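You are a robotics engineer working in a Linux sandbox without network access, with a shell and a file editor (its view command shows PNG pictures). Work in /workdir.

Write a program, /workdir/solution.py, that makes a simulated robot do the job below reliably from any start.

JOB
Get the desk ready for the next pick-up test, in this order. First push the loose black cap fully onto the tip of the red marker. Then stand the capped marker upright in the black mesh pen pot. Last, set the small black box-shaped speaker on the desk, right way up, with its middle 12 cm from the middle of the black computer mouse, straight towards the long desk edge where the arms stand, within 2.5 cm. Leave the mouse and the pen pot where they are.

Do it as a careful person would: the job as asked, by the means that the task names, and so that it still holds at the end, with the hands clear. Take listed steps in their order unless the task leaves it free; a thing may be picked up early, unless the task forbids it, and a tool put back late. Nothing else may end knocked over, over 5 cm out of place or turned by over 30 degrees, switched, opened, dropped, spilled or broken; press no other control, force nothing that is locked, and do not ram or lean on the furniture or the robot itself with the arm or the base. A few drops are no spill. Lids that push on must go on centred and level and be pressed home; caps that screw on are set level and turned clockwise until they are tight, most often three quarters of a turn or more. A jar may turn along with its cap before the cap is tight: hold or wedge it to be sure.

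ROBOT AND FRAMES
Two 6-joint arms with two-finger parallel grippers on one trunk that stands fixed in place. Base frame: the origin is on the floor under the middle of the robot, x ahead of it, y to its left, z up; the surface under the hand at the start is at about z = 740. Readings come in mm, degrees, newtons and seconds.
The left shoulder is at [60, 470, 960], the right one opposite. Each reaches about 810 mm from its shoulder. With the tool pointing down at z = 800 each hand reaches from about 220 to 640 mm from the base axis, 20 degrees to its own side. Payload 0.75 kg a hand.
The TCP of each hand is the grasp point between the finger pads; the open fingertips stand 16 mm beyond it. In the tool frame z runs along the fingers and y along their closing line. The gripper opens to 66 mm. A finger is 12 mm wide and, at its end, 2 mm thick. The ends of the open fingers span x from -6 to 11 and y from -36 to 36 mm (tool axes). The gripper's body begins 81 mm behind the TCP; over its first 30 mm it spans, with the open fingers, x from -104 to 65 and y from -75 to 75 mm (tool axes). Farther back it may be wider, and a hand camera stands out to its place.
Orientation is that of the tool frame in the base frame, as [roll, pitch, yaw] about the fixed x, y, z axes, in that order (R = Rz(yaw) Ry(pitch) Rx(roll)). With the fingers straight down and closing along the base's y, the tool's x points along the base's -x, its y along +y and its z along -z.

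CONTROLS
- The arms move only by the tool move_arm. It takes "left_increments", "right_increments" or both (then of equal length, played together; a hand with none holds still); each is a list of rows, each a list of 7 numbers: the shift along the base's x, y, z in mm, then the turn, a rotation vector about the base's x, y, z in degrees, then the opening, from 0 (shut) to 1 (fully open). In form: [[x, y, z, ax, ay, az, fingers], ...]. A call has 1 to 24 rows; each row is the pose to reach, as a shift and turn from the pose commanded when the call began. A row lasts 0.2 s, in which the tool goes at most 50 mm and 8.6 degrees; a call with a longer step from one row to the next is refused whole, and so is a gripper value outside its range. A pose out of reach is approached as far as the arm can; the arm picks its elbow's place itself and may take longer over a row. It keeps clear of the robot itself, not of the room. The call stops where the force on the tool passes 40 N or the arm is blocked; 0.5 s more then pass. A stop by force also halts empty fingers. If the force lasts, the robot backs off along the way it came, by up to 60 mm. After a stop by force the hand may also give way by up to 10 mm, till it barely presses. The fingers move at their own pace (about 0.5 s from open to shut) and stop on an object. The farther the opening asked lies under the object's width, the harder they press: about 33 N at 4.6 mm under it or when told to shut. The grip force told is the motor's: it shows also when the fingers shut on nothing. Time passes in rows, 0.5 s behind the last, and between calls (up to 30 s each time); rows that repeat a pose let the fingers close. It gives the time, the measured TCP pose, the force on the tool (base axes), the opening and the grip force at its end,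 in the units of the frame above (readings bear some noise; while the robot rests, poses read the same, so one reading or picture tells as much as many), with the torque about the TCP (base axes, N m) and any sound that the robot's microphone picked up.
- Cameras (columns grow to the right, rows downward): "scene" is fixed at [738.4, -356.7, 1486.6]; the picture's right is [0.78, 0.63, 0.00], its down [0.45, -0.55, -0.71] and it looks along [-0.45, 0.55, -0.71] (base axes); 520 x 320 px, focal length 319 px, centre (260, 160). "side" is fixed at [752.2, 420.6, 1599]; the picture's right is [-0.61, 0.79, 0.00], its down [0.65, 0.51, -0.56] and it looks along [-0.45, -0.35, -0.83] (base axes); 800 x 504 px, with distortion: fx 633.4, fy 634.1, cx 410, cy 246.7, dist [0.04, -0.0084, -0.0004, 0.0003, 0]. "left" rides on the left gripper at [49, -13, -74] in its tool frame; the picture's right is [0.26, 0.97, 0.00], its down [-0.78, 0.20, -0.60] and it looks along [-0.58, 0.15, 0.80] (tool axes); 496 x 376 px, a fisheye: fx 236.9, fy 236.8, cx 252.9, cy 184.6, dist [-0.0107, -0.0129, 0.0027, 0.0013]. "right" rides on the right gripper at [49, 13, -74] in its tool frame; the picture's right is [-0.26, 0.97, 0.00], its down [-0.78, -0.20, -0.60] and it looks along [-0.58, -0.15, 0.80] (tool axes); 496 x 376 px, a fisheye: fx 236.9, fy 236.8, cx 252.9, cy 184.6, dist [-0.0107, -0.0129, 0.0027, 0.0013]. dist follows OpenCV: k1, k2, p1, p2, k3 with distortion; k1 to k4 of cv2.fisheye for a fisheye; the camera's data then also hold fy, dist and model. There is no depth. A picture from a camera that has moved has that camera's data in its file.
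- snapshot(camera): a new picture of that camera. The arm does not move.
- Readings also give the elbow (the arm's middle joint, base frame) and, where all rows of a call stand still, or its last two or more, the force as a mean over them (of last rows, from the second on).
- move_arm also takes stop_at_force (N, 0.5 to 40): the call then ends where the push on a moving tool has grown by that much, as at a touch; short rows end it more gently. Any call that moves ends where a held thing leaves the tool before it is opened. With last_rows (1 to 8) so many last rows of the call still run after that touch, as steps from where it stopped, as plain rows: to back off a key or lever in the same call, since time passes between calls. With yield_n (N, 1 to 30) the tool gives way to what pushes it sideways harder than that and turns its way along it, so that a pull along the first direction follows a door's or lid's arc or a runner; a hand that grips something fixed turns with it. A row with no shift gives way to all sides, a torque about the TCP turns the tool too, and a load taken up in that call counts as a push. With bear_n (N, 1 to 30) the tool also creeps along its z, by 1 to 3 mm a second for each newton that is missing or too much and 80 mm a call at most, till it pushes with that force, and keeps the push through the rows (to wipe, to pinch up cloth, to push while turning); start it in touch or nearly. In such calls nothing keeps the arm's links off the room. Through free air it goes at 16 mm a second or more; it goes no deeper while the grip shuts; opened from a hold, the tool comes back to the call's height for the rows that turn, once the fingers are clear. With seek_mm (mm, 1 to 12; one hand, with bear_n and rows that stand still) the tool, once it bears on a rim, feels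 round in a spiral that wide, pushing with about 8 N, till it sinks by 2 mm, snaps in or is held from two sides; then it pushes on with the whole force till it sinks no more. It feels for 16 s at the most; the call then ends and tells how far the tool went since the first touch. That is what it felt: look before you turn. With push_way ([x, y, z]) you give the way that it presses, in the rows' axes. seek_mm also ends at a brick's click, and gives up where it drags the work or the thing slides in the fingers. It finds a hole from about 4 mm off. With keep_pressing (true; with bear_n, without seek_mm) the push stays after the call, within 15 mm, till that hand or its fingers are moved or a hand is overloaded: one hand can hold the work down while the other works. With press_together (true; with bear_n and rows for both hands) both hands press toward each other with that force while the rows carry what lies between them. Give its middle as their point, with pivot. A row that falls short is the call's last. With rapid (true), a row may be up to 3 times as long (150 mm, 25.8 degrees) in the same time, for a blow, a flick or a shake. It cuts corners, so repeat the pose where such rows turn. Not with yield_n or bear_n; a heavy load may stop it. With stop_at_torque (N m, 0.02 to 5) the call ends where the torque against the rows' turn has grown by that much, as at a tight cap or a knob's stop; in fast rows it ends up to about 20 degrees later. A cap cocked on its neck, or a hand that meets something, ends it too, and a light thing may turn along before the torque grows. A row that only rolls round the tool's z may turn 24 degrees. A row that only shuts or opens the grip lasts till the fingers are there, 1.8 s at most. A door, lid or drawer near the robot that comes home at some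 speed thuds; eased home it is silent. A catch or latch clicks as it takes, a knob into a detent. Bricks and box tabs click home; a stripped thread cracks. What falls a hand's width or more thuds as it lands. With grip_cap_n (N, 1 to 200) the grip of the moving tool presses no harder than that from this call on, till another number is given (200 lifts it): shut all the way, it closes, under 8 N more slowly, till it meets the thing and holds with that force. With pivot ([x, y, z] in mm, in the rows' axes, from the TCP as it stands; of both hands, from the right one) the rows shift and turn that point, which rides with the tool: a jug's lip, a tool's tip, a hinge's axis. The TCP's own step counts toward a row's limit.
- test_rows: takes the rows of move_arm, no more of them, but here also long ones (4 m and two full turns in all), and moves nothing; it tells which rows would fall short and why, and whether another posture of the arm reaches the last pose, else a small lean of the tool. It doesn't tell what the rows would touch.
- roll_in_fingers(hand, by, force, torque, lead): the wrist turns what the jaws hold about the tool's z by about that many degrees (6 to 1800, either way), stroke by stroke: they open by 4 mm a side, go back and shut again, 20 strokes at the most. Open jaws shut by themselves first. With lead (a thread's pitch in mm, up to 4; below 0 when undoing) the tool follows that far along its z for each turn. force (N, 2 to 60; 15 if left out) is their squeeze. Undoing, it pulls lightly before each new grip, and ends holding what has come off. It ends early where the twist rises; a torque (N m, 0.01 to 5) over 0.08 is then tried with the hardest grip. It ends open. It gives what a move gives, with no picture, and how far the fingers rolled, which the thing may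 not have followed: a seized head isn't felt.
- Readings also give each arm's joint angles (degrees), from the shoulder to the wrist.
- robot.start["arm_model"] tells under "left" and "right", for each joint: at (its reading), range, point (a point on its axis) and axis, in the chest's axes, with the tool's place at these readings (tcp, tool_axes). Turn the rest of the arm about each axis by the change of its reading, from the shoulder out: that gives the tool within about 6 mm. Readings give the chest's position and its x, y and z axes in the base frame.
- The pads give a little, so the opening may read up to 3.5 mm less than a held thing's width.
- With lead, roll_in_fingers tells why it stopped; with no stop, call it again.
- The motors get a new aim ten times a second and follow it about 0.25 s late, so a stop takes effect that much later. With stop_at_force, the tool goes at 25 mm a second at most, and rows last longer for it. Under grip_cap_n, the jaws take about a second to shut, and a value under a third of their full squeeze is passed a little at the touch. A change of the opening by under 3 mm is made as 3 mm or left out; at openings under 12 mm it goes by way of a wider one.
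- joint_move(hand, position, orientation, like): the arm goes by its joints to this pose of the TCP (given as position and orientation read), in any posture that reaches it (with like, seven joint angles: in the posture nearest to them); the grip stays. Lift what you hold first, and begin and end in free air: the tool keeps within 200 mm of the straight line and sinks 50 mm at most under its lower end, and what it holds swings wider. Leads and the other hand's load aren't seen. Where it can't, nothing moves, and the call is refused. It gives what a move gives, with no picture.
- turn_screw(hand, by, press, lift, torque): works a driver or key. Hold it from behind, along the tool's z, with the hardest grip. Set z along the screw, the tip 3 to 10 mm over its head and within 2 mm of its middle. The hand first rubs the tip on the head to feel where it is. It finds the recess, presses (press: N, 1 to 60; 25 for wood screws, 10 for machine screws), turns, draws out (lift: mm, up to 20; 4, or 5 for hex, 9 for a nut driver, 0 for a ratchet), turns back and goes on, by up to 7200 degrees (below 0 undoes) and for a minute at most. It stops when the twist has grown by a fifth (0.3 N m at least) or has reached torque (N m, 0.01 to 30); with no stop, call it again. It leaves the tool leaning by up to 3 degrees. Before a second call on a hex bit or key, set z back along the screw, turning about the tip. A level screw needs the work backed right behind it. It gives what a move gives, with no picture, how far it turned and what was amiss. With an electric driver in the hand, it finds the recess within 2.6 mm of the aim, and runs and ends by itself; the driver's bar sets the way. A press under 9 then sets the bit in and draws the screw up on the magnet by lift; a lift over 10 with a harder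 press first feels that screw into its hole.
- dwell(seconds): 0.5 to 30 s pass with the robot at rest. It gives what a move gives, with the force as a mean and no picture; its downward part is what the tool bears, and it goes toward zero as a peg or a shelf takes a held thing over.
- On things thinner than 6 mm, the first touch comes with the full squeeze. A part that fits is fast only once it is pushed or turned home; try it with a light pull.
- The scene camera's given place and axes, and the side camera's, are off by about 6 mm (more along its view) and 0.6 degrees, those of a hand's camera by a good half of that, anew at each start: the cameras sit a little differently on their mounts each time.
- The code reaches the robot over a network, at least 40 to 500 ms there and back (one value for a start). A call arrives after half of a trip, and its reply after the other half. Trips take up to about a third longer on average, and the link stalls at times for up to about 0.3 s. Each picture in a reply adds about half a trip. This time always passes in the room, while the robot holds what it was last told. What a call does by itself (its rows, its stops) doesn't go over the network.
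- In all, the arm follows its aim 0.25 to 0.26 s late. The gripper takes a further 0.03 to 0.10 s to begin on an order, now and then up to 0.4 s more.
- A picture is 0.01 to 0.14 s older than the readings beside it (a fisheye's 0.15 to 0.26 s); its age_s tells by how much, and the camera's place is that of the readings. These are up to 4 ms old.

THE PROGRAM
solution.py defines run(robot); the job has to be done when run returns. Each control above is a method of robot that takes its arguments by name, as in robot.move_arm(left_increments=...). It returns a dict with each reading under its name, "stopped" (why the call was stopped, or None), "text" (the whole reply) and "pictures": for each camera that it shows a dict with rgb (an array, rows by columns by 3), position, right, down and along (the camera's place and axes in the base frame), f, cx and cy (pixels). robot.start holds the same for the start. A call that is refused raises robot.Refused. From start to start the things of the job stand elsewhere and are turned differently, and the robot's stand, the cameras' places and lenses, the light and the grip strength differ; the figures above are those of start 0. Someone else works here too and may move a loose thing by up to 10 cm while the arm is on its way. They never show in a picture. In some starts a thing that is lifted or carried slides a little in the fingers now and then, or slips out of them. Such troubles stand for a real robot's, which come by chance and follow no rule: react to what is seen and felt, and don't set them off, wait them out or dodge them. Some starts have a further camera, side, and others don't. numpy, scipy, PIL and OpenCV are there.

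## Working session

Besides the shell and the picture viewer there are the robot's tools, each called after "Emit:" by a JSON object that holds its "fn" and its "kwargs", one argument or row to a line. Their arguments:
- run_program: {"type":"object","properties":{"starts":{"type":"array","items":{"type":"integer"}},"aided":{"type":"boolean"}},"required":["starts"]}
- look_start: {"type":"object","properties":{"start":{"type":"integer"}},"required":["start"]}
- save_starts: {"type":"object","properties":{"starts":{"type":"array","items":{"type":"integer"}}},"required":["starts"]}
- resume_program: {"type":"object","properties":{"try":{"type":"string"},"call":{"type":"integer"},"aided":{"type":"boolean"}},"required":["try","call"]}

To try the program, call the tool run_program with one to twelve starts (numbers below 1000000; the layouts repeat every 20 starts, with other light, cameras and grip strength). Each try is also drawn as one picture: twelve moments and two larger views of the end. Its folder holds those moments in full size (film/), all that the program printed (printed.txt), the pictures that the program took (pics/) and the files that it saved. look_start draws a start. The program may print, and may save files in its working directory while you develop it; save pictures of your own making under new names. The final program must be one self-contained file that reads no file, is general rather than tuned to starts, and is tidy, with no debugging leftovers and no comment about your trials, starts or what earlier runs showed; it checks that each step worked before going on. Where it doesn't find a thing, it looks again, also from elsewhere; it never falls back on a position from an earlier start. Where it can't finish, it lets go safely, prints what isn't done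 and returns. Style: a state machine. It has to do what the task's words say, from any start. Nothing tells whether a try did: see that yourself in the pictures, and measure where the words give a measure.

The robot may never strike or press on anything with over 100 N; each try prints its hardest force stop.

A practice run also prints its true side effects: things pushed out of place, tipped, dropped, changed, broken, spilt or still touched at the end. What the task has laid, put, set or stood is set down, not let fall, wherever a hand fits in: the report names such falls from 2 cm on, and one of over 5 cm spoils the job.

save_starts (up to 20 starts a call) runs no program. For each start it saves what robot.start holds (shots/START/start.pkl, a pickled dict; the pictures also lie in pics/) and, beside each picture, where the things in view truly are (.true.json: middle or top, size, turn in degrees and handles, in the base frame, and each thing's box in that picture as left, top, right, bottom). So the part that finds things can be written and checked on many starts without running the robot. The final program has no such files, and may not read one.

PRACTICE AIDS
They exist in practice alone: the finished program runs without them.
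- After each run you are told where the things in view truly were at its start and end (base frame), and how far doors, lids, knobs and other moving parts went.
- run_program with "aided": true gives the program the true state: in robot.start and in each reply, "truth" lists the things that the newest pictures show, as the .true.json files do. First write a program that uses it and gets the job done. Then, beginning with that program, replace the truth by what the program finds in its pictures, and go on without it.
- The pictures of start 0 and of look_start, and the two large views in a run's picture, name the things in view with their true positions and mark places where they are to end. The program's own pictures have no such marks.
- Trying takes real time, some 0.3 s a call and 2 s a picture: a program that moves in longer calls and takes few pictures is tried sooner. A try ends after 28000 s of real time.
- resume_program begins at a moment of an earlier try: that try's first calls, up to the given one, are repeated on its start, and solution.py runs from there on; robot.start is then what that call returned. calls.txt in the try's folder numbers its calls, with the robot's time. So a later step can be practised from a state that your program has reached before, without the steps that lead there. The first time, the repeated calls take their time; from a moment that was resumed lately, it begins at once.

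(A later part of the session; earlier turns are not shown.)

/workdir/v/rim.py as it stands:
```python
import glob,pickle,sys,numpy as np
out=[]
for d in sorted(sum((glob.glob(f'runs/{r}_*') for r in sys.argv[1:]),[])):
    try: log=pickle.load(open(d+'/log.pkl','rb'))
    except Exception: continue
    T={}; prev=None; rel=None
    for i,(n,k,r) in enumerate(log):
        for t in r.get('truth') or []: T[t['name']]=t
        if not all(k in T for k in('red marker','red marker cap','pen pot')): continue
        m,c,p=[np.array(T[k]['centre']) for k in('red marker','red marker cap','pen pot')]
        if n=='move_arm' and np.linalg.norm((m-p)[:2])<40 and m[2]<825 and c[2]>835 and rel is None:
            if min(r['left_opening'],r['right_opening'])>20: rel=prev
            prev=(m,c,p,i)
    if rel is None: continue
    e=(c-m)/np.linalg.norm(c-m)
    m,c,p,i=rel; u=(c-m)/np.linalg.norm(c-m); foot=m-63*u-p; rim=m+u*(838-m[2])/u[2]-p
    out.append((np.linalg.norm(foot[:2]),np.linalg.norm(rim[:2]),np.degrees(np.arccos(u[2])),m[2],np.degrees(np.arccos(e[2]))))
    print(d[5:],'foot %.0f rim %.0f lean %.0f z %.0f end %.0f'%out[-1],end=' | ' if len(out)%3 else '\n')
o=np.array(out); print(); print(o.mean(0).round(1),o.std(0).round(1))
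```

Emit:
{"fn": "run_program", "kwargs": {
  "starts": [281,294,295,298,283,301,314,318,280,282,285,287],
  "aided": true
}}

```text
start 281: the program ran to its end; ended at 482 s after 291 calls; force stops 0; side effects: none; picture: runs/057_start281/film.png
truly, at the start (base frame, mm): red marker middle [413.0, 0.0, 746.0], turned -90.0 degrees; pen pot middle [437.0, 79.0, 789.0], turned 167.0 degrees; small speaker middle [646.0, 113.0, 750.0], turned 170.0 degrees; desk top [595.0, -350.0, 740.0], turned -90.0 degrees; computer mouse middle [505.0, -84.0, 760.0], turned -89.0 degrees; mouse mat middle [520.0, 320.0, 742.0], turned -87.0 degrees; red marker cap middle [500.0, -20.0, 765.0], turned -90.0 degrees; menu mouse button middle [535.0, -96.0, 762.0], turned to -0.0 degrees (shut 0.0, open 2.0); main mouse button middle [531.0, -71.0, 763.0], turned to -0.0 degrees (shut 0.0, open 2.0); scroll wheel middle [536.0, -83.0, 761.0], turned to -0.0 degrees (shut 0.0, open 360.0)
truly, at the end (base frame, mm): red marker middle [423.0, 59.0, 807.0], turned 150.0 degrees; pen pot middle [437.0, 79.0, 789.0], turned 167.0 degrees; small speaker middle [384.0, -82.0, 750.0], turned 164.0 degrees; desk top [595.0, -350.0, 740.0], turned -90.0 degrees; computer mouse middle [505.0, -84.0, 760.0], turned -89.0 degrees; red marker cap middle [419.0, 52.0, 857.0], turned -119.0 degrees; mouse mat middle [520.0, 320.0, 742.0], turned -87.0 degrees; menu mouse button middle [535.0, -96.0, 762.0], turned to -0.0 degrees (shut 0.0, open 2.0); scroll wheel middle [536.0, -83.0, 761.0], turned to -0.0 degrees (shut 0.0, open 360.0); main mouse button middle [531.0, -71.0, 763.0], turned to -0.0 degrees (shut 0.0, open 2.0); small usb plug middle [592.0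, -362.0, 772.0], turned -2.0 degrees; round power plug middle [645.0, -384.0, 774.0], turned -2.0 degrees; usb cable middle [665.0, -235.0, 747.0]; eighth lead plug middle [619.0, -450.0, 785.0], turned -92.0 degrees; board power socket middle [645.0, -400.0, 774.0], slid to 0.0 (shut 0.0, open 0.0); green circuit board middle [626.0, -443.0, 769.0], turned -92.0 degrees
truly, parts that move: menu mouse button turns from 0 (shut) to 2 (open) degrees: -0 at the start, -0 to -0 on the way, -0 at the end; main mouse button turns from 0 (shut) to 2 (open) degrees: -0 at the start, -0 to -0 on the way, -0 at the end; scroll wheel turns from 0 (shut) to 360 (open) degrees: -0 at the start, -0 to -0 on the way, -0 at the end; board power socket slides from 0 (shut) to 0 (open) mm: 0 at the start, 0 to 0 on the way, 0 at the end; forward arrow key slides from 0 (shut) to 2 (open) mm: -0 at the start, -0 to -0 on the way, -0 at the end; down arrow key slides from 0 (shut) to 2 (open) mm: -0 at the start, -0 to -0 on the way, -0 at the end; back arrow key slides from 0 (shut) to 2 (open) mm: -0 at the start, -0 to -0 on the way, -0 at the end; second ctrl key slides from 0 (shut) to 2 (open) mm: -0 at the start, -0 to -0 on the way, -0 at the end
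The desk is ready.
292 calls, picks ['marker', 'marker', 'cap', 'speaker'] pecks 2

start 294: the program ran to its end; ended at 411 s after 253 calls; force stops 0; side effects: none; picture: runs/057_start294/film.png
truly, at the start (base frame, mm): red marker middle [413.0, -50.0, 746.0], turned -90.0 degrees; pen pot middle [297.0, 88.0, 789.0], turned -51.0 degrees; small speaker middle [490.0, 101.0, 750.0], turned -113.0 degrees; desk top [595.0, -400.0, 740.0], turned -90.0 degrees; computer mouse middle [476.0, -202.0, 760.0], turned -89.0 degrees; main mouse button middle [502.0, -189.0, 763.0], turned to -0.0 degrees (shut 0.0, open 2.0); menu mouse button middle [506.0, -214.0, 762.0], turned to -0.0 degrees (shut 0.0, open 2.0); scroll wheel middle [507.0, -201.0, 761.0], turned to -0.0 degrees (shut 0.0, open 360.0); red marker cap middle [500.0, -70.0, 765.0], turned -90.0 degrees; mouse mat middle [520.0, 270.0, 742.0], turned -87.0 degrees; small usb plug middle [592.0, -412.0, 772.0], turned -2.0 degrees; usb cable middle [665.0, -285.0, 747.0]
truly, at the end (base frame, mm): red marker middle [303.0, 66.0, 807.0], turned -66.0 degrees; pen pot middle [297.0, 88.0, 789.0], turned -51.0 degrees; small speaker middle [355.0, -204.0, 750.0], turned 130.0 degrees; desk top [595.0, -400.0, 740.0], turned -90.0 degrees; computer mouse middle [476.0, -202.0, 760.0], turned -89.0 degrees; red marker cap middle [306.0, 56.0, 856.0], turned 35.0 degrees; menu mouse button middle [506.0, -214.0, 762.0], turned to -0.0 degrees (shut 0.0, open 2.0); main mouse button middle [502.0, -189.0, 763.0], turned to -0.0 degrees (shut 0.0, open 2.0); scroll wheel middle [507.0, -201.0, 761.0], turned to -0.0 degrees (shut 0.0, open 360.0); mouse mat middle [520.0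, 270.0, 742.0], turned -87.0 degrees; small usb plug middle [592.0, -412.0, 772.0], turned -2.0 degrees; usb cable middle [665.0, -285.0, 747.0]; round power plug middle [645.0, -434.0, 774.0], turned -2.0 degrees; board power socket middle [645.0, -450.0, 774.0], slid to 0.0 (shut 0.0, open 0.0); seventh lead plug middle [626.0, -489.0, 785.0], turned -92.0 degrees; eighth lead plug middle [618.0, -500.0, 785.0], turned -92.0 degrees
truly, parts that move: main mouse button turns from 0 (shut) to 2 (open) degrees: -0 at the start, -0 to -0 on the way, -0 at the end; menu mouse button turns from 0 (shut) to 2 (open) degrees: -0 at the start, -0 to -0 on the way, -0 at the end; scroll wheel turns from 0 (shut) to 360 (open) degrees: -0 at the start, -0 to -0 on the way, -0 at the end; space key slides from 0 (shut) to 2 (open) mm: -0 at the start, -0 to -0 on the way, -0 at the end; ctrl key slides from 0 (shut) to 2 (open) mm: -0 at the start, -0 to -0 on the way, -0 at the end; second charger bay slides from 0 (shut) to 0 (open) mm: -0 at the start, -0 to -0 on the way, -0 at the end; shift key slides from 0 (shut) to 2 (open) mm: -0 at the start, -0 to -0 on the way, -0 at the end; second shift key slides from 0 (shut) to 2 (open) mm: -0 at the start, -0 to -0 on the way, -0 at the end
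The desk is ready.
254 calls, picks ['marker', 'cap', 'speaker', 'speaker'] pecks 2

start 295: the program ran to its end; ended at 393 s after 278 calls; force stops 0; side effects: none; picture: runs/057_start295/film.png
truly, at the start (base frame, mm): red marker middle [413.0, 0.0, 746.0], turned -90.0 degrees; pen pot middle [328.0, 128.0, 789.0], turned 178.0 degrees; small speaker middle [452.0, 123.0, 750.0], turned 170.0 degrees; desk top [595.0, -350.0, 740.0], turned -90.0 degrees; computer mouse middle [553.0, -145.0, 760.0], turned -89.0 degrees; red marker cap middle [500.0, -20.0, 765.0], turned -90.0 degrees; main mouse button middle [579.0, -132.0, 763.0], turned to -0.0 degrees (shut 0.0, open 2.0); scroll wheel middle [584.0, -144.0, 761.0], turned to -0.0 degrees (shut 0.0, open 360.0); menu mouse button middle [583.0, -157.0, 762.0], turned to -0.0 degrees (shut 0.0, open 2.0); mouse mat middle [520.0, 320.0, 742.0], turned -87.0 degrees; small usb plug middle [592.0, -362.0, 772.0], turned -2.0 degrees; usb cable middle [665.0, -235.0, 747.0]
truly, at the end (base frame, mm): red marker middle [350.0, 134.0, 807.0], turned 11.0 degrees; pen pot middle [328.0, 128.0, 789.0], turned 178.0 degrees; small speaker middle [438.0, -142.0, 750.0], turned -164.0 degrees; desk top [595.0, -350.0, 740.0], turned -90.0 degrees; computer mouse middle [553.0, -145.0, 760.0], turned -89.0 degrees; red marker cap middle [360.0, 137.0, 856.0], turned -14.0 degrees; mouse mat middle [520.0, 320.0, 742.0], turned -87.0 degrees; menu mouse button middle [583.0, -157.0, 762.0], turned to -0.0 degrees (shut 0.0, open 2.0); main mouse button middle [579.0, -132.0, 763.0], turned to -0.0 degrees (shut 0.0, open 2.0); scroll wheel middle [584.0, -144.0, 761.0], turned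 to -0.0 degrees (shut 0.0, open 360.0); small usb plug middle [592.0, -362.0, 772.0], turned -2.0 degrees; round power plug middle [645.0, -384.0, 774.0], turned -2.0 degrees; usb cable middle [665.0, -235.0, 747.0]; board power socket middle [645.0, -400.0, 774.0], slid to 0.0 (shut 0.0, open 0.0); green circuit board middle [626.0, -443.0, 769.0], turned -92.0 degrees; wide tape strip middle [551.0, -526.0, 740.0], turned -90.0 degrees
truly, parts that move: main mouse button turns from 0 (shut) to 2 (open) degrees: -0 at the start, -0 to -0 on the way, -0 at the end; scroll wheel turns from 0 (shut) to 360 (open) degrees: -0 at the start, -0 to -0 on the way, -0 at the end; menu mouse button turns from 0 (shut) to 2 (open) degrees: -0 at the start, -0 to -0 on the way, -0 at the end; back arrow key slides from 0 (shut) to 2 (open) mm: -0 at the start, -0 to -0 on the way, -0 at the end; second alt key slides from 0 (shut) to 2 (open) mm: -0 at the start, -0 to -0 on the way, -0 at the end; down arrow key slides from 0 (shut) to 2 (open) mm: -0 at the start, -0 to -0 on the way, -0 at the end; second ctrl key slides from 0 (shut) to 2 (open) mm: -0 at the start, -0 to -0 on the way, -0 at the end; board power socket slides from 0 (shut) to 0 (open) mm: 0 at the start, 0 to 0 on the way, 0 at the end
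The desk is ready.
279 calls, picks ['marker', 'cap', 'speaker', 'speaker'] pecks 1

start 298: the program ran to its end; ended at 183 s after 67 calls; force stops 0; side effects: none; picture: runs/057_start298/film.png
truly, at the start (base frame, mm): red marker middle [413.0, -50.0, 746.0], turned -90.0 degrees; pen pot middle [405.0, 29.0, 789.0], turned -83.0 degrees; small speaker middle [632.0, 80.0, 750.0], turned 54.0 degrees; desk top [595.0, -400.0, 740.0], turned -90.0 degrees; computer mouse middle [467.0, -124.0, 760.0], turned -89.0 degrees; main mouse button middle [493.0, -111.0, 763.0], turned to -0.0 degrees (shut 0.0, open 2.0); menu mouse button middle [497.0, -136.0, 762.0], turned to -0.0 degrees (shut 0.0, open 2.0); scroll wheel middle [498.0, -123.0, 761.0], turned to -0.0 degrees (shut 0.0, open 360.0); red marker cap middle [500.0, -70.0, 765.0], turned -90.0 degrees
truly, at the end (base frame, mm): red marker middle [503.0, -48.0, 746.0], turned -90.0 degrees; pen pot middle [405.0, 29.0, 789.0], turned -83.0 degrees; small speaker middle [632.0, 80.0, 750.0], turned 54.0 degrees; desk top [595.0, -400.0, 740.0], turned -90.0 degrees; computer mouse middle [467.0, -124.0, 760.0], turned -89.0 degrees; mouse mat middle [520.0, 270.0, 742.0], turned -87.0 degrees; small usb plug middle [592.0, -412.0, 772.0], turned -2.0 degrees; first signal lead middle [534.0, -620.0, 779.0]; menu mouse button middle [497.0, -136.0, 762.0], turned to -0.0 degrees (shut 0.0, open 2.0); wide tape strip middle [550.0, -576.0, 740.0], turned -90.0 degrees; scroll wheel middle [498.0, -123.0, 761.0], turned to -0.0 degrees (shut 0.0, open 360.0); green circuit board middle [626.0, -493.0, 769.0], turned -92.0 degrees; second signal lead middle [535.0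, -653.0, 789.0]; main mouse button middle [493.0, -111.0, 763.0], turned to -0.0 degrees (shut 0.0, open 2.0); plain tape flag middle [578.0, -602.0, 781.0], turned -107.0 degrees; round power plug middle [645.0, -434.0, 774.0], turned -2.0 degrees
truly, parts that move: main mouse button turns from 0 (shut) to 2 (open) degrees: -0 at the start, -0 to -0 on the way, -0 at the end; menu mouse button turns from 0 (shut) to 2 (open) degrees: -0 at the start, -0 to -0 on the way, -0 at the end; scroll wheel turns from 0 (shut) to 360 (open) degrees: -0 at the start, -0 to -0 on the way, -0 at the end; board usb socket slides from 0 (shut) to 0 (open) mm: 0 at the start, 0 to 0 on the way, 0 at the end; second charger bay slides from 0 (shut) to 0 (open) mm: -0 at the start, -0 to -0 on the way, -0 at the end; first charger bay slides from 0 (shut) to 0 (open) mm: -0 at the start, -0 to -0 on the way, -0 at the end
fetch_parts: moved meanwhile: marker
fetch_parts: the hand cannot get at the marker
fetch_parts: the hand cannot get at the marker
survey: moved meanwhile: cap
fetch_parts: the hand cannot get at the marker
fetch_parts: the hand cannot get at the marker
fetch_parts: the hand cannot get at the marker
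fetch_parts: the hand cannot get at the marker
fetch_parts: the hand cannot get at the marker
fetch_parts: the hand cannot get at the marker
fetch_parts: the hand cannot get at the marker
fetch_parts: the hand cannot get at the marker
fetch_parts: the hand cannot get at the marker
fetch_parts: the hand cannot get at the marker
Not done: capping the marker; standing the marker in the pot; setting the speaker down before the mouse
68 calls, picks [] pecks 0

start 283: the program ran to its end; ended at 380 s after 251 calls; force stops 0; side effects: none; picture: runs/057_start283/film.png
truly, at the start (base frame, mm): red marker middle [413.0, 0.0, 746.0], turned -90.0 degrees; pen pot middle [324.0, 212.0, 789.0], turned 33.0 degrees; small speaker middle [645.0, 99.0, 750.0], turned -97.0 degrees; desk top [595.0, -350.0, 740.0], turned -90.0 degrees; computer mouse middle [637.0, -138.0, 760.0], turned -89.0 degrees; red marker cap middle [500.0, -20.0, 765.0], turned -90.0 degrees; mouse mat middle [520.0, 320.0, 742.0], turned -87.0 degrees; small usb plug middle [592.0, -362.0, 772.0], turned -2.0 degrees; main mouse button middle [663.0, -124.0, 763.0], turned to -0.0 degrees (shut 0.0, open 2.0); menu mouse button middle [667.0, -149.0, 762.0], turned to -0.0 degrees (shut 0.0, open 2.0); scroll wheel middle [668.0, -136.0, 761.0], turned to -0.0 degrees (shut 0.0, open 360.0)
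truly, at the end (base frame, mm): red marker middle [314.0, 191.0, 807.0], turned -110.0 degrees; pen pot middle [324.0, 212.0, 789.0], turned 33.0 degrees; small speaker middle [518.0, -141.0, 750.0], turned -140.0 degrees; desk top [595.0, -350.0, 740.0], turned -90.0 degrees; computer mouse middle [637.0, -138.0, 760.0], turned -89.0 degrees; red marker cap middle [310.0, 181.0, 856.0], turned -131.0 degrees; mouse mat middle [520.0, 320.0, 742.0], turned -87.0 degrees; small usb plug middle [592.0, -362.0, 772.0], turned -2.0 degrees; round power plug middle [645.0, -384.0, 774.0], turned -2.0 degrees; eighth lead plug middle [618.0, -450.0, 785.0], turned -92.0 degrees; usb cable middle [665.0, -235.0, 747.0]; board power socket middle [645.0, -400.0, 774.0], slid to 0.0 (shut 0.0, open 0.0); green circuit board middle [626.0, -443.0, 769.0], turned -92.0 degrees; menu mouse button middle [667.0, -149.0, 762.0], turned to -0.0 degrees (shut 0.0, open 2.0); main mouse button middle [663.0, -124.0, 763.0], turned to -0.0 degrees (shut 0.0, open 2.0); scroll wheel middle [668.0, -136.0, 761.0], turned to -0.0 degrees (shut 0.0, open 360.0)
truly, parts that move: main mouse button turns from 0 (shut) to 2 (open) degrees: -0 at the start, -0 to -0 on the way, -0 at the end; menu mouse button turns from 0 (shut) to 2 (open) degrees: -0 at the start, -0 to -0 on the way, -0 at the end; scroll wheel turns from 0 (shut) to 360 (open) degrees: -0 at the start, -0 to -0 on the way, -0 at the end; back arrow key slides from 0 (shut) to 2 (open) mm: -0 at the start, -0 to -0 on the way, -0 at the end; second alt key slides from 0 (shut) to 2 (open) mm: -0 at the start, -0 to -0 on the way, -0 at the end; down arrow key slides from 0 (shut) to 2 (open) mm: -0 at the start, -0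 to -0 on the way, -0 at the end; second ctrl key slides from 0 (shut) to 2 (open) mm: -0 at the start, -0 to -0 on the way, -0 at the end; board power socket slides from 0 (shut) to 0 (open) mm: 0 at the start, 0 to 0 on the way, 0 at the end
The desk is ready.
252 calls, picks ['marker', 'cap', 'speaker', 'speaker'] pecks 2

start 301: the program ran to its end; ended at 518 s after 340 calls; force stops 0; side effects: none; picture: runs/057_start301/film.png
truly, at the start (base frame, mm): red marker middle [413.0, 0.0, 746.0], turned -90.0 degrees; pen pot middle [437.0, 79.0, 789.0], turned 167.0 degrees; small speaker middle [646.0, 113.0, 750.0], turned 170.0 degrees; desk top [595.0, -350.0, 740.0], turned -90.0 degrees; computer mouse middle [505.0, -84.0, 760.0], turned -89.0 degrees; mouse mat middle [520.0, 320.0, 742.0], turned -87.0 degrees; red marker cap middle [500.0, -20.0, 765.0], turned -90.0 degrees; main mouse button middle [531.0, -71.0, 763.0], turned to -0.0 degrees (shut 0.0, open 2.0); menu mouse button middle [535.0, -96.0, 762.0], turned to -0.0 degrees (shut 0.0, open 2.0); scroll wheel middle [536.0, -83.0, 761.0], turned to -0.0 degrees (shut 0.0, open 360.0)
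truly, at the end (base frame, mm): red marker middle [420.0, 62.0, 807.0], turned -131.0 degrees; pen pot middle [437.0, 79.0, 789.0], turned 167.0 degrees; small speaker middle [387.0, -76.0, 750.0], turned 151.0 degrees; desk top [595.0, -350.0, 740.0], turned -90.0 degrees; computer mouse middle [505.0, -84.0, 760.0], turned -89.0 degrees; red marker cap middle [414.0, 55.0, 856.0], turned -144.0 degrees; menu mouse button middle [535.0, -96.0, 762.0], turned to -0.0 degrees (shut 0.0, open 2.0); mouse mat middle [520.0, 320.0, 742.0], turned -87.0 degrees; scroll wheel middle [536.0, -83.0, 761.0], turned to -0.0 degrees (shut 0.0, open 360.0); main mouse button middle [531.0, -71.0, 763.0], turned to -0.0 degrees (shut 0.0, open 2.0); small usb plug middle [592.0, -362.0, 772.0], turned -2.0 degrees; round power plug middle [645.0, -384.0, 774.0], turned -2.0 degrees; usb cable middle [665.0, -235.0, 747.0]; seventh lead plug middle [626.0, -438.0, 785.0], turned -92.0 degrees; eighth lead plug middle [619.0, -450.0, 785.0], turned -92.0 degrees; board power socket middle [645.0, -400.0, 774.0], slid to 0.0 (shut 0.0, open 0.0)
truly, parts that move: main mouse button turns from 0 (shut) to 2 (open) degrees: -0 at the start, -0 to -0 on the way, -0 at the end; menu mouse button turns from 0 (shut) to 2 (open) degrees: -0 at the start, -0 to -0 on the way, -0 at the end; scroll wheel turns from 0 (shut) to 360 (open) degrees: -0 at the start, -0 to -0 on the way, -0 at the end; board power socket slides from 0 (shut) to 0 (open) mm: 0 at the start, 0 to 0 on the way, 0 at the end; forward arrow key slides from 0 (shut) to 2 (open) mm: -0 at the start, -0 to -0 on the way, -0 at the end; down arrow key slides from 0 (shut) to 2 (open) mm: -0 at the start, -0 to -0 on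 the way, -0 at the end; back arrow key slides from 0 (shut) to 2 (open) mm: -0 at the start, -0 to -0 on the way, -0 at the end; second ctrl key slides from 0 (shut) to 2 (open) mm: -0 at the start, -0 to -0 on the way, -0 at the end
cap_marker: the cap does not come into line with the marker
The desk is ready.
341 calls, picks ['marker', 'marker', 'cap', 'speaker'] pecks 1

start 314: the program ran to its end; ended at 399 s after 274 calls; force stops 0; side effects: none; picture: runs/057_start314/film.png
truly, at the start (base frame, mm): red marker middle [413.0, -50.0, 746.0], turned -90.0 degrees; pen pot middle [297.0, 88.0, 789.0], turned -51.0 degrees; small speaker middle [490.0, 101.0, 750.0], turned -113.0 degrees; desk top [595.0, -400.0, 740.0], turned -90.0 degrees; computer mouse middle [476.0, -202.0, 760.0], turned -89.0 degrees; main mouse button middle [502.0, -189.0, 763.0], turned to -0.0 degrees (shut 0.0, open 2.0); scroll wheel middle [507.0, -201.0, 761.0], turned to -0.0 degrees (shut 0.0, open 360.0); menu mouse button middle [506.0, -214.0, 762.0], turned to -0.0 degrees (shut 0.0, open 2.0); red marker cap middle [500.0, -70.0, 765.0], turned -90.0 degrees; mouse mat middle [520.0, 270.0, 742.0], turned -87.0 degrees
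truly, at the end (base frame, mm): red marker middle [320.0, 91.0, 807.0], turned 21.0 degrees; pen pot middle [297.0, 88.0, 789.0], turned -51.0 degrees; small speaker middle [363.0, -196.0, 750.0], turned 131.0 degrees; desk top [595.0, -400.0, 740.0], turned -90.0 degrees; computer mouse middle [476.0, -202.0, 760.0], turned -89.0 degrees; red marker cap middle [330.0, 94.0, 856.0], turned -12.0 degrees; menu mouse button middle [506.0, -214.0, 762.0], turned to -0.0 degrees (shut 0.0, open 2.0); main mouse button middle [502.0, -189.0, 763.0], turned to -0.0 degrees (shut 0.0, open 2.0); scroll wheel middle [507.0, -201.0, 761.0], turned to -0.0 degrees (shut 0.0, open 360.0); mouse mat middle [520.0, 270.0, 742.0], turned -87.0 degrees; small usb plug middle [592.0, -412.0, 772.0], turned -2.0 degrees; board usb socket middle [591.0, -449.0, 772.0], slid to 0.0 (shut 0.0, open 0.0); usb cable middle [665.0, -285.0, 747.0]; round power plug middle [645.0, -434.0, 774.0], turned -2.0 degrees; board power socket middle [645.0, -450.0, 774.0], slid to 0.0 (shut 0.0, open 0.0); seventh lead plug middle [626.0, -489.0, 785.0], turned -92.0 degrees
truly, parts that move: main mouse button turns from 0 (shut) to 2 (open) degrees: -0 at the start, -0 to -0 on the way, -0 at the end; scroll wheel turns from 0 (shut) to 360 (open) degrees: -0 at the start, -0 to -0 on the way, -0 at the end; menu mouse button turns from 0 (shut) to 2 (open) degrees: -0 at the start, -0 to -0 on the way, -0 at the end; board usb socket slides from 0 (shut) to 0 (open) mm: 0 at the start, 0 to 0 on the way, 0 at the end; board power socket slides from 0 (shut) to 0 (open) mm: 0 at the start, 0 to 0 on the way, 0 at the end; space key slides from 0 (shut) to 2 (open) mm: -0 at the start, -0 to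 -0 on the way, -0 at the end; alt key slides from 0 (shut) to 2 (open) mm: -0 at the start, -0 to -0 on the way, -0 at the end; menu key slides from 0 (shut) to 2 (open) mm: -0 at the start, -0 to -0 on the way, -0 at the end
The desk is ready.
275 calls, picks ['marker', 'cap', 'speaker', 'speaker'] pecks 1

start 318: the program ran to its end; ended at 463 s after 251 calls; force stops 0; side effects: none; picture: runs/057_start318/film.png
truly, at the start (base frame, mm): red marker middle [413.0, -50.0, 746.0], turned -90.0 degrees; pen pot middle [405.0, 29.0, 789.0], turned -83.0 degrees; small speaker middle [632.0, 80.0, 750.0], turned 54.0 degrees; desk top [595.0, -400.0, 740.0], turned -90.0 degrees; computer mouse middle [467.0, -124.0, 760.0], turned -89.0 degrees; main mouse button middle [493.0, -111.0, 763.0], turned to -0.0 degrees (shut 0.0, open 2.0); menu mouse button middle [497.0, -136.0, 762.0], turned to -0.0 degrees (shut 0.0, open 2.0); scroll wheel middle [498.0, -123.0, 761.0], turned to -0.0 degrees (shut 0.0, open 360.0); red marker cap middle [500.0, -70.0, 765.0], turned -90.0 degrees; mouse mat middle [520.0, 270.0, 742.0], turned -87.0 degrees
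truly, at the end (base frame, mm): red marker middle [405.0, 5.0, 807.0], turned -99.0 degrees; pen pot middle [405.0, 29.0, 789.0], turned -83.0 degrees; small speaker middle [345.0, -127.0, 750.0], turned 39.0 degrees; desk top [595.0, -400.0, 740.0], turned -90.0 degrees; computer mouse middle [467.0, -124.0, 760.0], turned -89.0 degrees; red marker cap middle [404.0, -3.0, 857.0], turned -84.0 degrees; menu mouse button middle [497.0, -136.0, 762.0], turned to -0.0 degrees (shut 0.0, open 2.0); scroll wheel middle [498.0, -123.0, 761.0], turned to -0.0 degrees (shut 0.0, open 360.0); main mouse button middle [493.0, -111.0, 763.0], turned to -0.0 degrees (shut 0.0, open 2.0); mouse mat middle [520.0, 270.0, 742.0], turned -87.0 degrees; small usb plug middle [592.0, -412.0, 772.0], turned -2.0 degrees; usb cable middle [665.0, -285.0, 747.0]; round power plug middle [645.0, -434.0, 774.0], turned -2.0 degrees; board power socket middle [645.0, -450.0, 774.0], slid to 0.0 (shut 0.0, open 0.0); seventh lead plug middle [626.0, -488.0, 785.0], turned -92.0 degrees; eighth lead plug middle [619.0, -500.0, 785.0], turned -92.0 degrees
truly, parts that move: main mouse button turns from 0 (shut) to 2 (open) degrees: -0 at the start, -0 to -0 on the way, -0 at the end; menu mouse button turns from 0 (shut) to 2 (open) degrees: -0 at the start, -0 to -0 on the way, -0 at the end; scroll wheel turns from 0 (shut) to 360 (open) degrees: -0 at the start, -0 to -0 on the way, -0 at the end; board power socket slides from 0 (shut) to 0 (open) mm: 0 at the start, 0 to 0 on the way, 0 at the end; second ctrl key slides from 0 (shut) to 2 (open) mm: -0 at the start, -0 to -0 on the way, -0 at the end; second alt key slides from 0 (shut) to 2 (open) mm: -0 at the start, -0 to -0 on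 the way, -0 at the end; space key slides from 0 (shut) to 2 (open) mm: -0 at the start, -0 to -0 on the way, -0 at the end; down arrow key slides from 0 (shut) to 2 (open) mm: -0 at the start, -0 to -0 on the way, -0 at the end
The desk is ready.
252 calls, picks ['marker', 'marker', 'cap', 'speaker'] pecks 1

start 280: the program ran to its end; ended at 376 s after 202 calls; force stops 0; side effects: none; picture: runs/057_start280/film.png
truly, at the start (base frame, mm): red marker middle [463.0, 50.0, 746.0], turned -90.0 degrees; pen pot middle [360.0, 299.0, 789.0], turned -23.0 degrees; small speaker middle [591.0, 209.0, 750.0], turned 121.0 degrees; desk top [645.0, -300.0, 740.0], turned -90.0 degrees; computer mouse middle [556.0, -44.0, 760.0], turned -89.0 degrees; mouse mat middle [570.0, 370.0, 742.0], turned -87.0 degrees; red marker cap middle [550.0, 30.0, 765.0], turned -90.0 degrees; main mouse button middle [582.0, -30.0, 763.0], turned to -0.0 degrees (shut 0.0, open 2.0); scroll wheel middle [587.0, -42.0, 761.0], turned to -0.0 degrees (shut 0.0, open 360.0); menu mouse button middle [586.0, -55.0, 762.0], turned to -0.0 degrees (shut 0.0, open 2.0)
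truly, at the end (base frame, mm): red marker middle [356.0, 277.0, 807.0], turned -100.0 degrees; pen pot middle [360.0, 299.0, 789.0], turned -23.0 degrees; small speaker middle [431.0, -42.0, 750.0], turned 129.0 degrees; desk top [645.0, -300.0, 740.0], turned -90.0 degrees; computer mouse middle [556.0, -44.0, 760.0], turned -89.0 degrees; red marker cap middle [354.0, 267.0, 856.0], turned -137.0 degrees; mouse mat middle [570.0, 370.0, 742.0], turned -87.0 degrees; menu mouse button middle [586.0, -55.0, 762.0], turned to -0.0 degrees (shut 0.0, open 2.0); small usb plug middle [642.0, -312.0, 772.0], turned -2.0 degrees; scroll wheel middle [587.0, -42.0, 761.0], turned to -0.0 degrees (shut 0.0, open 360.0); main mouse button middle [582.0, -30.0, 763.0], turned to -0.0 degrees (shut 0.0, open 2.0); green circuit board middle [676.0, -393.0, 769.0], turned -92.0 degrees; first signal lead middle [584.0, -520.0, 779.0]; first lead plug middle [556.0, -526.0, 756.0], turned -70.0 degrees; wide tape strip middle [600.0, -476.0, 740.0], turned -90.0 degrees
truly, parts that move: main mouse button turns from 0 (shut) to 2 (open) degrees: -0 at the start, -0 to -0 on the way, -0 at the end; scroll wheel turns from 0 (shut) to 360 (open) degrees: -0 at the start, -0 to -0 on the way, -0 at the end; menu mouse button turns from 0 (shut) to 2 (open) degrees: -0 at the start, -0 to -0 on the way, -0 at the end; back arrow key slides from 0 (shut) to 2 (open) mm: -0 at the start, -0 to -0 on the way, -0 at the end; down arrow key slides from 0 (shut) to 2 (open) mm: -0 at the start, -0 to -0 on the way, -0 at the end; second alt key slides from 0 (shut) to 2 (open) mm: -0 at the start, -0 to -0 on the way, -0 at the end; second ctrl key slides from 0 (shut) to 2 (open)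 mm: -0 at the start, -0 to -0 on the way, -0 at the end; space key slides from 0 (shut) to 2 (open) mm: -0 at the start, -0 to -0 on the way, -0 at the end
The desk is ready.
203 calls, picks ['marker', 'cap', 'speaker'] pecks 1

start 282: the program ran to its end; ended at 372 s after 218 calls; force stops 0; side effects: none; picture: runs/057_start282/film.png
truly, at the start (base frame, mm): red marker middle [413.0, 50.0, 746.0], turned -90.0 degrees; pen pot middle [408.0, 158.0, 789.0], turned -68.0 degrees; small speaker middle [608.0, 171.0, 750.0], turned 144.0 degrees; desk top [595.0, -300.0, 740.0], turned -90.0 degrees; computer mouse middle [468.0, -105.0, 760.0], turned -89.0 degrees; red marker cap middle [500.0, 30.0, 765.0], turned -90.0 degrees; mouse mat middle [520.0, 370.0, 742.0], turned -87.0 degrees; main mouse button middle [494.0, -92.0, 763.0], turned to -0.0 degrees (shut 0.0, open 2.0); scroll wheel middle [499.0, -104.0, 761.0], turned to -0.0 degrees (shut 0.0, open 360.0); menu mouse button middle [498.0, -117.0, 762.0], turned to -0.0 degrees (shut 0.0, open 2.0)
truly, at the end (base frame, mm): red marker middle [431.0, 167.0, 807.0], turned 24.0 degrees; pen pot middle [408.0, 158.0, 789.0], turned -68.0 degrees; small speaker middle [350.0, -110.0, 750.0], turned 119.0 degrees; desk top [595.0, -300.0, 740.0], turned -90.0 degrees; computer mouse middle [468.0, -105.0, 760.0], turned -89.0 degrees; red marker cap middle [439.0, 170.0, 856.0], turned -47.0 degrees; menu mouse button middle [498.0, -117.0, 762.0], turned to -0.0 degrees (shut 0.0, open 2.0); scroll wheel middle [499.0, -104.0, 761.0], turned to -0.0 degrees (shut 0.0, open 360.0); main mouse button middle [494.0, -92.0, 763.0], turned to -0.0 degrees (shut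 0.0, open 2.0); small usb plug middle [592.0, -312.0, 772.0], turned -2.0 degrees; mouse mat middle [520.0, 370.0, 742.0], turned -87.0 degrees; round power plug middle [645.0, -334.0, 774.0], turned -2.0 degrees; green circuit board middle [626.0, -393.0, 769.0], turned -92.0 degrees; board power socket middle [645.0, -350.0, 774.0], slid to 0.0 (shut 0.0, open 0.0); first signal lead middle [534.0, -520.0, 779.0]; wide tape strip middle [550.0, -476.0, 740.0], turned -90.0 degrees
truly, parts that move: main mouse button turns from 0 (shut) to 2 (open) degrees: -0 at the start, -0 to -0 on the way, -0 at the end; scroll wheel turns from 0 (shut) to 360 (open) degrees: -0 at the start, -0 to -0 on the way, -0 at the end; menu mouse button turns from 0 (shut) to 2 (open) degrees: -0 at the start, -0 to -0 on the way, -0 at the end; board power socket slides from 0 (shut) to 0 (open) mm: 0 at the start, 0 to 0 on the way, 0 at the end; back arrow key slides from 0 (shut) to 2 (open) mm: -0 at the start, -0 to -0 on the way, -0 at the end; second alt key slides from 0 (shut) to 2 (open) mm: -0 at the start, -0 to -0 on the way, -0 at the end; second ctrl key slides from 0 (shut) to 2 (open) mm: -0 at the start, -0 to -0 on the way, -0 at the end; space key slides from 0 (shut) to 2 (open) mm: -0 at the start, -0 to -0 on the way, -0 at the end
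The desk is ready.
219 calls, picks ['marker', 'cap', 'speaker'] pecks 1

start 285: the program ran to its end; ended at 344 s after 207 calls; force stops 0; side effects: none; picture: runs/057_start285/film.png
truly, at the start (base frame, mm): red marker middle [413.0, -50.0, 746.0], turned -90.0 degrees; pen pot middle [375.0, 90.0, 789.0], turned -26.0 degrees; small speaker middle [578.0, 1.0, 750.0], turned -27.0 degrees; desk top [595.0, -400.0, 740.0], turned -90.0 degrees; computer mouse middle [640.0, -103.0, 760.0], turned -89.0 degrees; red marker cap middle [500.0, -70.0, 765.0], turned -90.0 degrees; mouse mat middle [520.0, 270.0, 742.0], turned -87.0 degrees; main mouse button middle [666.0, -90.0, 763.0], turned to -0.0 degrees (shut 0.0, open 2.0); menu mouse button middle [670.0, -115.0, 762.0], turned to -0.0 degrees (shut 0.0, open 2.0); scroll wheel middle [671.0, -102.0, 761.0], turned to -0.0 degrees (shut 0.0, open 360.0)
truly, at the end (base frame, mm): red marker middle [367.0, 69.0, 807.0], turned -107.0 degrees; pen pot middle [375.0, 90.0, 789.0], turned -26.0 degrees; small speaker middle [516.0, -102.0, 750.0], turned -109.0 degrees; desk top [595.0, -400.0, 740.0], turned -90.0 degrees; computer mouse middle [640.0, -103.0, 760.0], turned -89.0 degrees; red marker cap middle [363.0, 59.0, 856.0], turned -129.0 degrees; mouse mat middle [520.0, 270.0, 742.0], turned -87.0 degrees; small usb plug middle [592.0, -412.0, 772.0], turned -2.0 degrees; usb cable middle [665.0, -285.0, 747.0]; menu mouse button middle [670.0, -115.0, 762.0], turned to -0.0 degrees (shut 0.0, open 2.0); round power plug middle [645.0, -434.0, 774.0], turned -2.0 degrees; main mouse button middle [666.0, -90.0, 763.0], turned to -0.0 degrees (shut 0.0, open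 2.0); scroll wheel middle [671.0, -102.0, 761.0], turned to -0.0 degrees (shut 0.0, open 360.0); board power socket middle [645.0, -450.0, 774.0], slid to 0.0 (shut 0.0, open 0.0)
truly, parts that move: main mouse button turns from 0 (shut) to 2 (open) degrees: -0 at the start, -0 to -0 on the way, -0 at the end; menu mouse button turns from 0 (shut) to 2 (open) degrees: -0 at the start, -0 to -0 on the way, -0 at the end; scroll wheel turns from 0 (shut) to 360 (open) degrees: -0 at the start, -0 to -0 on the way, -0 at the end; back arrow key slides from 0 (shut) to 2 (open) mm: -0 at the start, -0 to -0 on the way, -0 at the end; second alt key slides from 0 (shut) to 2 (open) mm: -0 at the start, -0 to -0 on the way, -0 at the end; down arrow key slides from 0 (shut) to 2 (open) mm: -0 at the start, -0 to -0 on the way, -0 at the end; space key slides from 0 (shut) to 2 (open) mm: -0 at the start, -0 to -0 on the way, -0 at the end; second ctrl key slides from 0 (shut) to 2 (open) mm: -0 at the start, -0 to -0 on the way, -0 at the end
The desk is ready.
208 calls, picks ['marker', 'cap', 'speaker'] pecks 4

start 287: the program ran to its end; ended at 421 s after 231 calls; force stops 0; side effects: none; picture: runs/057_start287/film.png
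truly, at the start (base frame, mm): red marker middle [413.0, 0.0, 746.0], turned -90.0 degrees; pen pot middle [355.0, 294.0, 789.0], turned 42.0 degrees; small speaker middle [521.0, 143.0, 750.0], turned 22.0 degrees; desk top [595.0, -350.0, 740.0], turned -90.0 degrees; computer mouse middle [452.0, -123.0, 760.0], turned -89.0 degrees; main mouse button middle [478.0, -110.0, 763.0], turned to -0.0 degrees (shut 0.0, open 2.0); scroll wheel middle [483.0, -122.0, 761.0], turned to -0.0 degrees (shut 0.0, open 360.0); menu mouse button middle [482.0, -135.0, 762.0], turned to -0.0 degrees (shut 0.0, open 2.0); red marker cap middle [500.0, -20.0, 765.0], turned -90.0 degrees; mouse mat middle [520.0, 320.0, 742.0], turned -87.0 degrees; small usb plug middle [592.0, -362.0, 772.0], turned -2.0 degrees; usb cable middle [665.0, -235.0, 747.0]
truly, at the end (base frame, mm): red marker middle [374.0, 307.0, 807.0], turned 36.0 degrees; pen pot middle [355.0, 294.0, 789.0], turned 42.0 degrees; small speaker middle [332.0, -118.0, 750.0], turned -58.0 degrees; desk top [595.0, -350.0, 740.0], turned -90.0 degrees; computer mouse middle [452.0, -123.0, 760.0], turned -89.0 degrees; red marker cap middle [382.0, 313.0, 856.0], turned 12.0 degrees; menu mouse button middle [482.0, -135.0, 762.0], turned to -0.0 degrees (shut 0.0, open 2.0); scroll wheel middle [483.0, -122.0, 761.0], turned to -0.0 degrees (shut 0.0, open 360.0); main mouse button middle [478.0, -110.0, 763.0], turned to -0.0 degrees (shut 0.0, open 2.0); mouse mat middle [520.0, 320.0, 742.0], turned -87.0 degrees; small usb plug middle [592.0, -362.0, 772.0], turned -2.0 degrees; round power plug middle [645.0, -384.0, 774.0], turned -2.0 degrees; seventh lead plug middle [626.0, -439.0, 785.0], turned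 -92.0 degrees; eighth lead plug middle [618.0, -450.0, 785.0], turned -92.0 degrees; usb cable middle [665.0, -235.0, 747.0]; board power socket middle [645.0, -400.0, 774.0], slid to 0.0 (shut 0.0, open 0.0)
truly, parts that move: main mouse button turns from 0 (shut) to 2 (open) degrees: -0 at the start, -0 to -0 on the way, -0 at the end; scroll wheel turns from 0 (shut) to 360 (open) degrees: -0 at the start, -0 to -0 on the way, -0 at the end; menu mouse button turns from 0 (shut) to 2 (open) degrees: -0 at the start, -0 to -0 on the way, -0 at the end; board power socket slides from 0 (shut) to 0 (open) mm: 0 at the start, 0 to 0 on the way, 0 at the end; back arrow key slides from 0 (shut) to 2 (open) mm: -0 at the start, -0 to -0 on the way, -0 at the end; second alt key slides from 0 (shut) to 2 (open) mm: -0 at the start, -0 to -0 on the way, -0 at the end; down arrow key slides from 0 (shut) to 2 (open) mm: -0 at the start, -0 to -0 on the way, -0 at the end; second ctrl key slides from 0 (shut) to 2 (open) mm: -0 at the start, -0 to -0 on the way, -0 at the end
The desk is ready.
232 calls, picks ['marker', 'cap', 'speaker'] pecks 2
```

```bash
cd /workdir; python3 v/rim.py 057; echo; cut -c1-200 runs/057_start298/trace.txt | head -50; cat v/replay.py; grep -n "def crowding" -A8 src/*.py; grep -n "def gap_to_room" -A22 src/d_arm.py; grep -n "def spheres" -A26 src/d_arm.py | tail -30; sed -n 1,35p src/d_arm.py
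```

```text
057_start280 foot 8 rim 19 lean 7 z 808 end 12 | 057_start281 foot 15 rim 23 lean 5 z 808 end 9 | 057_start282 foot 13 rim 21 lean 5 z 808 end 10
057_start283 foot 10 rim 18 lean 5 z 807 end 12 | 057_start285 foot 11 rim 19 lean 5 z 807 end 12 | 057_start287 foot 11 rim 18 lean 4 z 807 end 12
057_start294 foot 11 rim 20 lean 6 z 807 end 12 | 057_start295 foot 10 rim 18 lean 5 z 807 end 12 | 057_start301 foot 12 rim 25 lean 8 z 809 end 11
057_start314 foot 11 rim 22 lean 7 z 807 end 12 | 057_start318 foot 13 rim 21 lean 6 z 808 end 9 | 
[ 11.5  20.2   5.6 807.5  11.2] [1.9 2.2 1.2 0.7 1.2]

[0 0s]    seen mou [ 471. -127.] h3 s0.80 e[ 4. -3.] | pot [408.  25.] h0 s1.14 e[ 3. -4.] | spe [633.  77.] h53 s0.98 e[ 1. -3.] | mar [417. -54.] h1 s0.85 e[ 4. -4.] | cap [501. -74.] h0 s0.50 e[ 1.
[0 0s] == take marker right 11.4 (0, 15, -15, 30, -30, -42) ['left']
[4 9s]    seen mou 0.74 e6 | pot 0.81 e6 | spe 0.88 e4 | mar 0.84 e6 | cap 0.50 e5
[8 16s]    seen mou 0.91 e6 | pot 0.87 e7 | spe 0.87 e5 | mar 1.10 e7 | cap 0.99 e6
[8 16s]    close mar [424. -57.] h0 s0.80 e[11. -7.] z0 skew [ 0.5 -0.5  0.8]
[12 23s]    seen mou 0.44 e4 | pot 0.68 e6 | spe 0.87 e3 | mar 0.51 e3 | cap 0.81 e4
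!! fetch_parts: moved meanwhile: marker
[12 23s] == recover
[12 23s] == survey
[16 31s]    seen mou 0.44 e4 | pot 0.89 e6 | spe 0.94 e3 | mar 1.05 e4 | cap 0.76 e4
[21 43s]    seen mou 0.81 e4 | pot 0.60 e6 | spe 1.34 e4 | mar 1.11 e5 | cap 0.62 e5
[21 43s] == take marker left inf (28,) []
!! fetch_parts: the hand cannot get at the marker
[21 43s] == recover
[21 43s] == survey
[24 43s]    seen mou 0.82 e5 | pot 0.60 e7 | spe 1.31 e5 | mar 1.12 e6 | cap 0.58 e8
[24 43s] == take marker left inf (28,) []
!! fetch_parts: the hand cannot get at the marker
[24 43s] == recover
[24 43s] == survey
[27 43s]    facing FALLEN_CAP 42 true -90.0 0
[27 43s]    seen mou 0.83 e5 | pot 0.60 e6 | spe 1.26 e4 | mar 1.13 e6 | cap 0.61 e23
[31 68s]    facing FALLEN_CAP 221 true -90.0 0
[31 68s]    seen mou 0.82 e4 | pot 0.89 e5 | spe 1.32 e3 | mar 0.80 e3 | cap 0.59 e13
!! survey: moved meanwhile: cap
[31 68s] == recover
[31 68s] == survey
[35 80s]    seen mou 0.80 e4 | pot 0.60 e6 | spe 1.31 e4 | mar 1.14 e5 | cap 0.63 e5
[35 80s] == take marker left inf (28,) []
!! fetch_parts: the hand cannot get at the marker
[35 80s] == recover
[35 80s] == survey
[38 80s]    seen mou 0.82 e4 | pot 0.58 e6 | spe 1.30 e4 | mar 1.15 e5 | cap 0.61 e5
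[38 80s] == take marker left inf (28,) []
!! fetch_parts: the hand cannot get at the marker
[38 80s] == recover
[38 80s] == survey
[41 80s]    seen mou 0.84 e4 | pot 0.60 e6 | spe 1.33 e4 | mar 1.13 e5 | cap 0.61 e6
[41 80s] == take marker left inf (28,) []
!! fetch_parts: the hand cannot get at the marker
[41 80s] == recover
[41 80s] == survey
[44 80s]    seen mou 0.85 e4 | pot 0.60 e6 | spe 1.32 e4 | mar 1.14 e4 | cap 0.62 e5
[44 80s] == take marker left inf (28,) []
!! fetch_parts: the hand cannot get at the marker
[44 80s] == recover
[44 80s] == survey
[47 80s]    seen mou 0.82 e4 | pot 0.59 e6 | spe 1.30 e4 | mar 1.13 e5 | cap 0.62 e5
[47 80s] == take marker left inf (28,) []
!! fetch_parts: the hand cannot get at the marker
import sys,glob,pickle
for f in sorted(glob.glob('/workdir/'+__import__('os').environ.get('SRC','src')+'/[a-z]_*.py'))+['/workdir/v/trace.py','/workdir/v/ov.py']: exec(compile(open(f).read(),f,'exec'))
def replay(name,upto=10**9):
    global R
    globals()['VERBOSE']=True; R=Replay(name,upto)
    try: run(R)
    except End: pass
    return R
src/d_arm.py:246:def crowding(gap):
src/d_arm.py-247-    """What a gap to the surroundings costs."""
src/d_arm.py-248-    return np.where(gap > 3, (np.maximum(24 - gap, 0) / 8) ** 2, np.inf)
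src/d_arm.py-249-
src/d_arm.py-250-
src/d_arm.py-251-class Body:
src/d_arm.py-252-    """Moves the arms, making up for their joints' friction and sag."""
src/d_arm.py-253-    FIRM_PUSH = 18      # an upward force that the joints' friction does not explain
src/d_arm.py-254-
237:def gap_to_room(spheres, things):
238-    """The least gap from spheres to the things and the robot's platform, and from the large ones to the desk."""
239-    centres, radii = spheres
240-    platform = np.maximum(centres[..., 0] - PLATFORM_EDGE, centres[..., 2] - PLATFORM_TOP)
241-    gaps = [platform[..., :-6] - radii[:-6], (centres[..., 2] - DESK - radii)[..., radii > 15]]
242-    gaps += [thing.distance(centres) - radii for thing in things]
243-    return np.min([gap.min(-1) for gap in gaps], axis=0)
244-
245-
246-def crowding(gap):
247-    """What a gap to the surroundings costs."""
248-    return np.where(gap > 3, (np.maximum(24 - gap, 0) / 8) ** 2, np.inf)
249-
250-
251-class Body:
252-    """Moves the arms, making up for their joints' friction and sag."""
253-    FIRM_PUSH = 18      # an upward force that the joints' friction does not explain
254-
255-    def __init__(self, robot):
256-        self.robot = robot
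257-        self.arms = [Arm(name, robot.start) for name in ('left', 'right')]
258-        self.heard, self.moves = '', 0
259-        self.trails = {}    # by a thing's name: the places where it was last seen or carried
86-        self.grip, self.held = 1.0, None
87-        self.skew = np.zeros(3)     # from the hand's axes as read to the true ones
--
203:    def spheres(self, joints=None, opening=None, loaded=True):
204-        """Centres and radii of spheres that fill the fingers, the hand, the arm and what it holds."""
205-        elbow, wrist, position, axes = self.links(self.joints if joints is None else joints)
206-        finger = FINGER_SPHERES + [0, (self.opening if opening is None else opening) / 2, 0, 0]
207-        load = [self.held.spheres()] if self.held and loaded else []
208-        local = np.vstack([finger, finger * [1, -1, 1, 1], *load, HAND_SPHERES])
209-        steps = np.linspace(0, 1, 7)[1:, None]
210-        centres = [local[:, :3] @ inverse(axes) + position[..., None, :],
211-                   wrist[..., None, :] + steps * (elbow - wrist)[..., None, :],
212-                   elbow[..., None, :] + steps * (self.shoulder - elbow)[..., None, :]]
213-        return np.concatenate(centres, -2), np.append(local[:, 3], np.full(12, 42))
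214-
215-    def as_read(self, axes):
216-        """The axes to be read when the hand truly has the given ones."""
217-        return turn(-self.skew) @ axes
218-
219-    def lookout(self, ahead, aside):
220-        """A pose from which the hand's camera looks down on a point of the desk, `aside` to its own side."""
221-        target = np.array([ahead, self.side * aside, self.shoulder[2]])
222-        outward = unit(target - self.shoulder)
223-        return target - 200 * outward + (DESK + 260 - target[2]) * Z, frame(-outward, np.cross(Z, outward))
224-
225-    def carried(self, axes, origin):
226-        """A pose in the tool's axes, in the base frame as read."""
227-        return self.axes @ axes, self.position + apply(self.axes, origin)
228-
229-
# ---------------------------------------------------------------- arms

FULL_OPENING = 66.0
PLATFORM_EDGE, PLATFORM_TOP = 190.0, 860.0
PAD = np.array([2.5, 0, 0])     # middle line of the finger pads, in the tool's axes
PINCH = PAD + 10 * Z            # the point about which a held thing swings
FINGERTIP = 16.4
HAND_CAMERA = np.array([49.0, 0, -74])
FIRST_GAP = 30.0                # between the tip and the cap where the hands meet


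def finger_spheres():
    """Spheres (x, y, z, radius) that fill one finger; y counts from its pad."""
    spheres = []
    for z in (14, 9, 3, -4, -12, -21, -31, -42, -54, -66):
        low, high = -2.3 - 0.3 * (17 - z), 7.4 + 0.2 * (17 - z)
        thickness = min(1.5 + (0.42 if z > -25 else 0.66) * (17 - z), 44)
        radius = np.clip(thickness / 2, 2.5, 12)
        for x in np.linspace(low + radius, high - radius, 3 if z > 0 else 2):
            spheres += [(x, y, z, radius) for y in {radius, max(radius, thickness - radius)}]
    return np.array(spheres)


FINGER_SPHERES = finger_spheres()
HAND_SPHERES = np.array(
    [(x, y, -95, 22) for x in (-5, 15) for y in (-56, -28, 0, 28, 56)]
    + [(-80, 0, -108, 30), (-42, 0, -120, 20), (52, -14, -82, 19), (52, 14, -82, 19), (45, 0, -108, 22),
       (0, 0, -135, 36), (0, 0, -170, 38), (0, 0, -205, 40)], float)


class Trouble(Exception):
    """A step did not go as planned; the desk has to be looked at again."""


@dataclass(eq=False)
```

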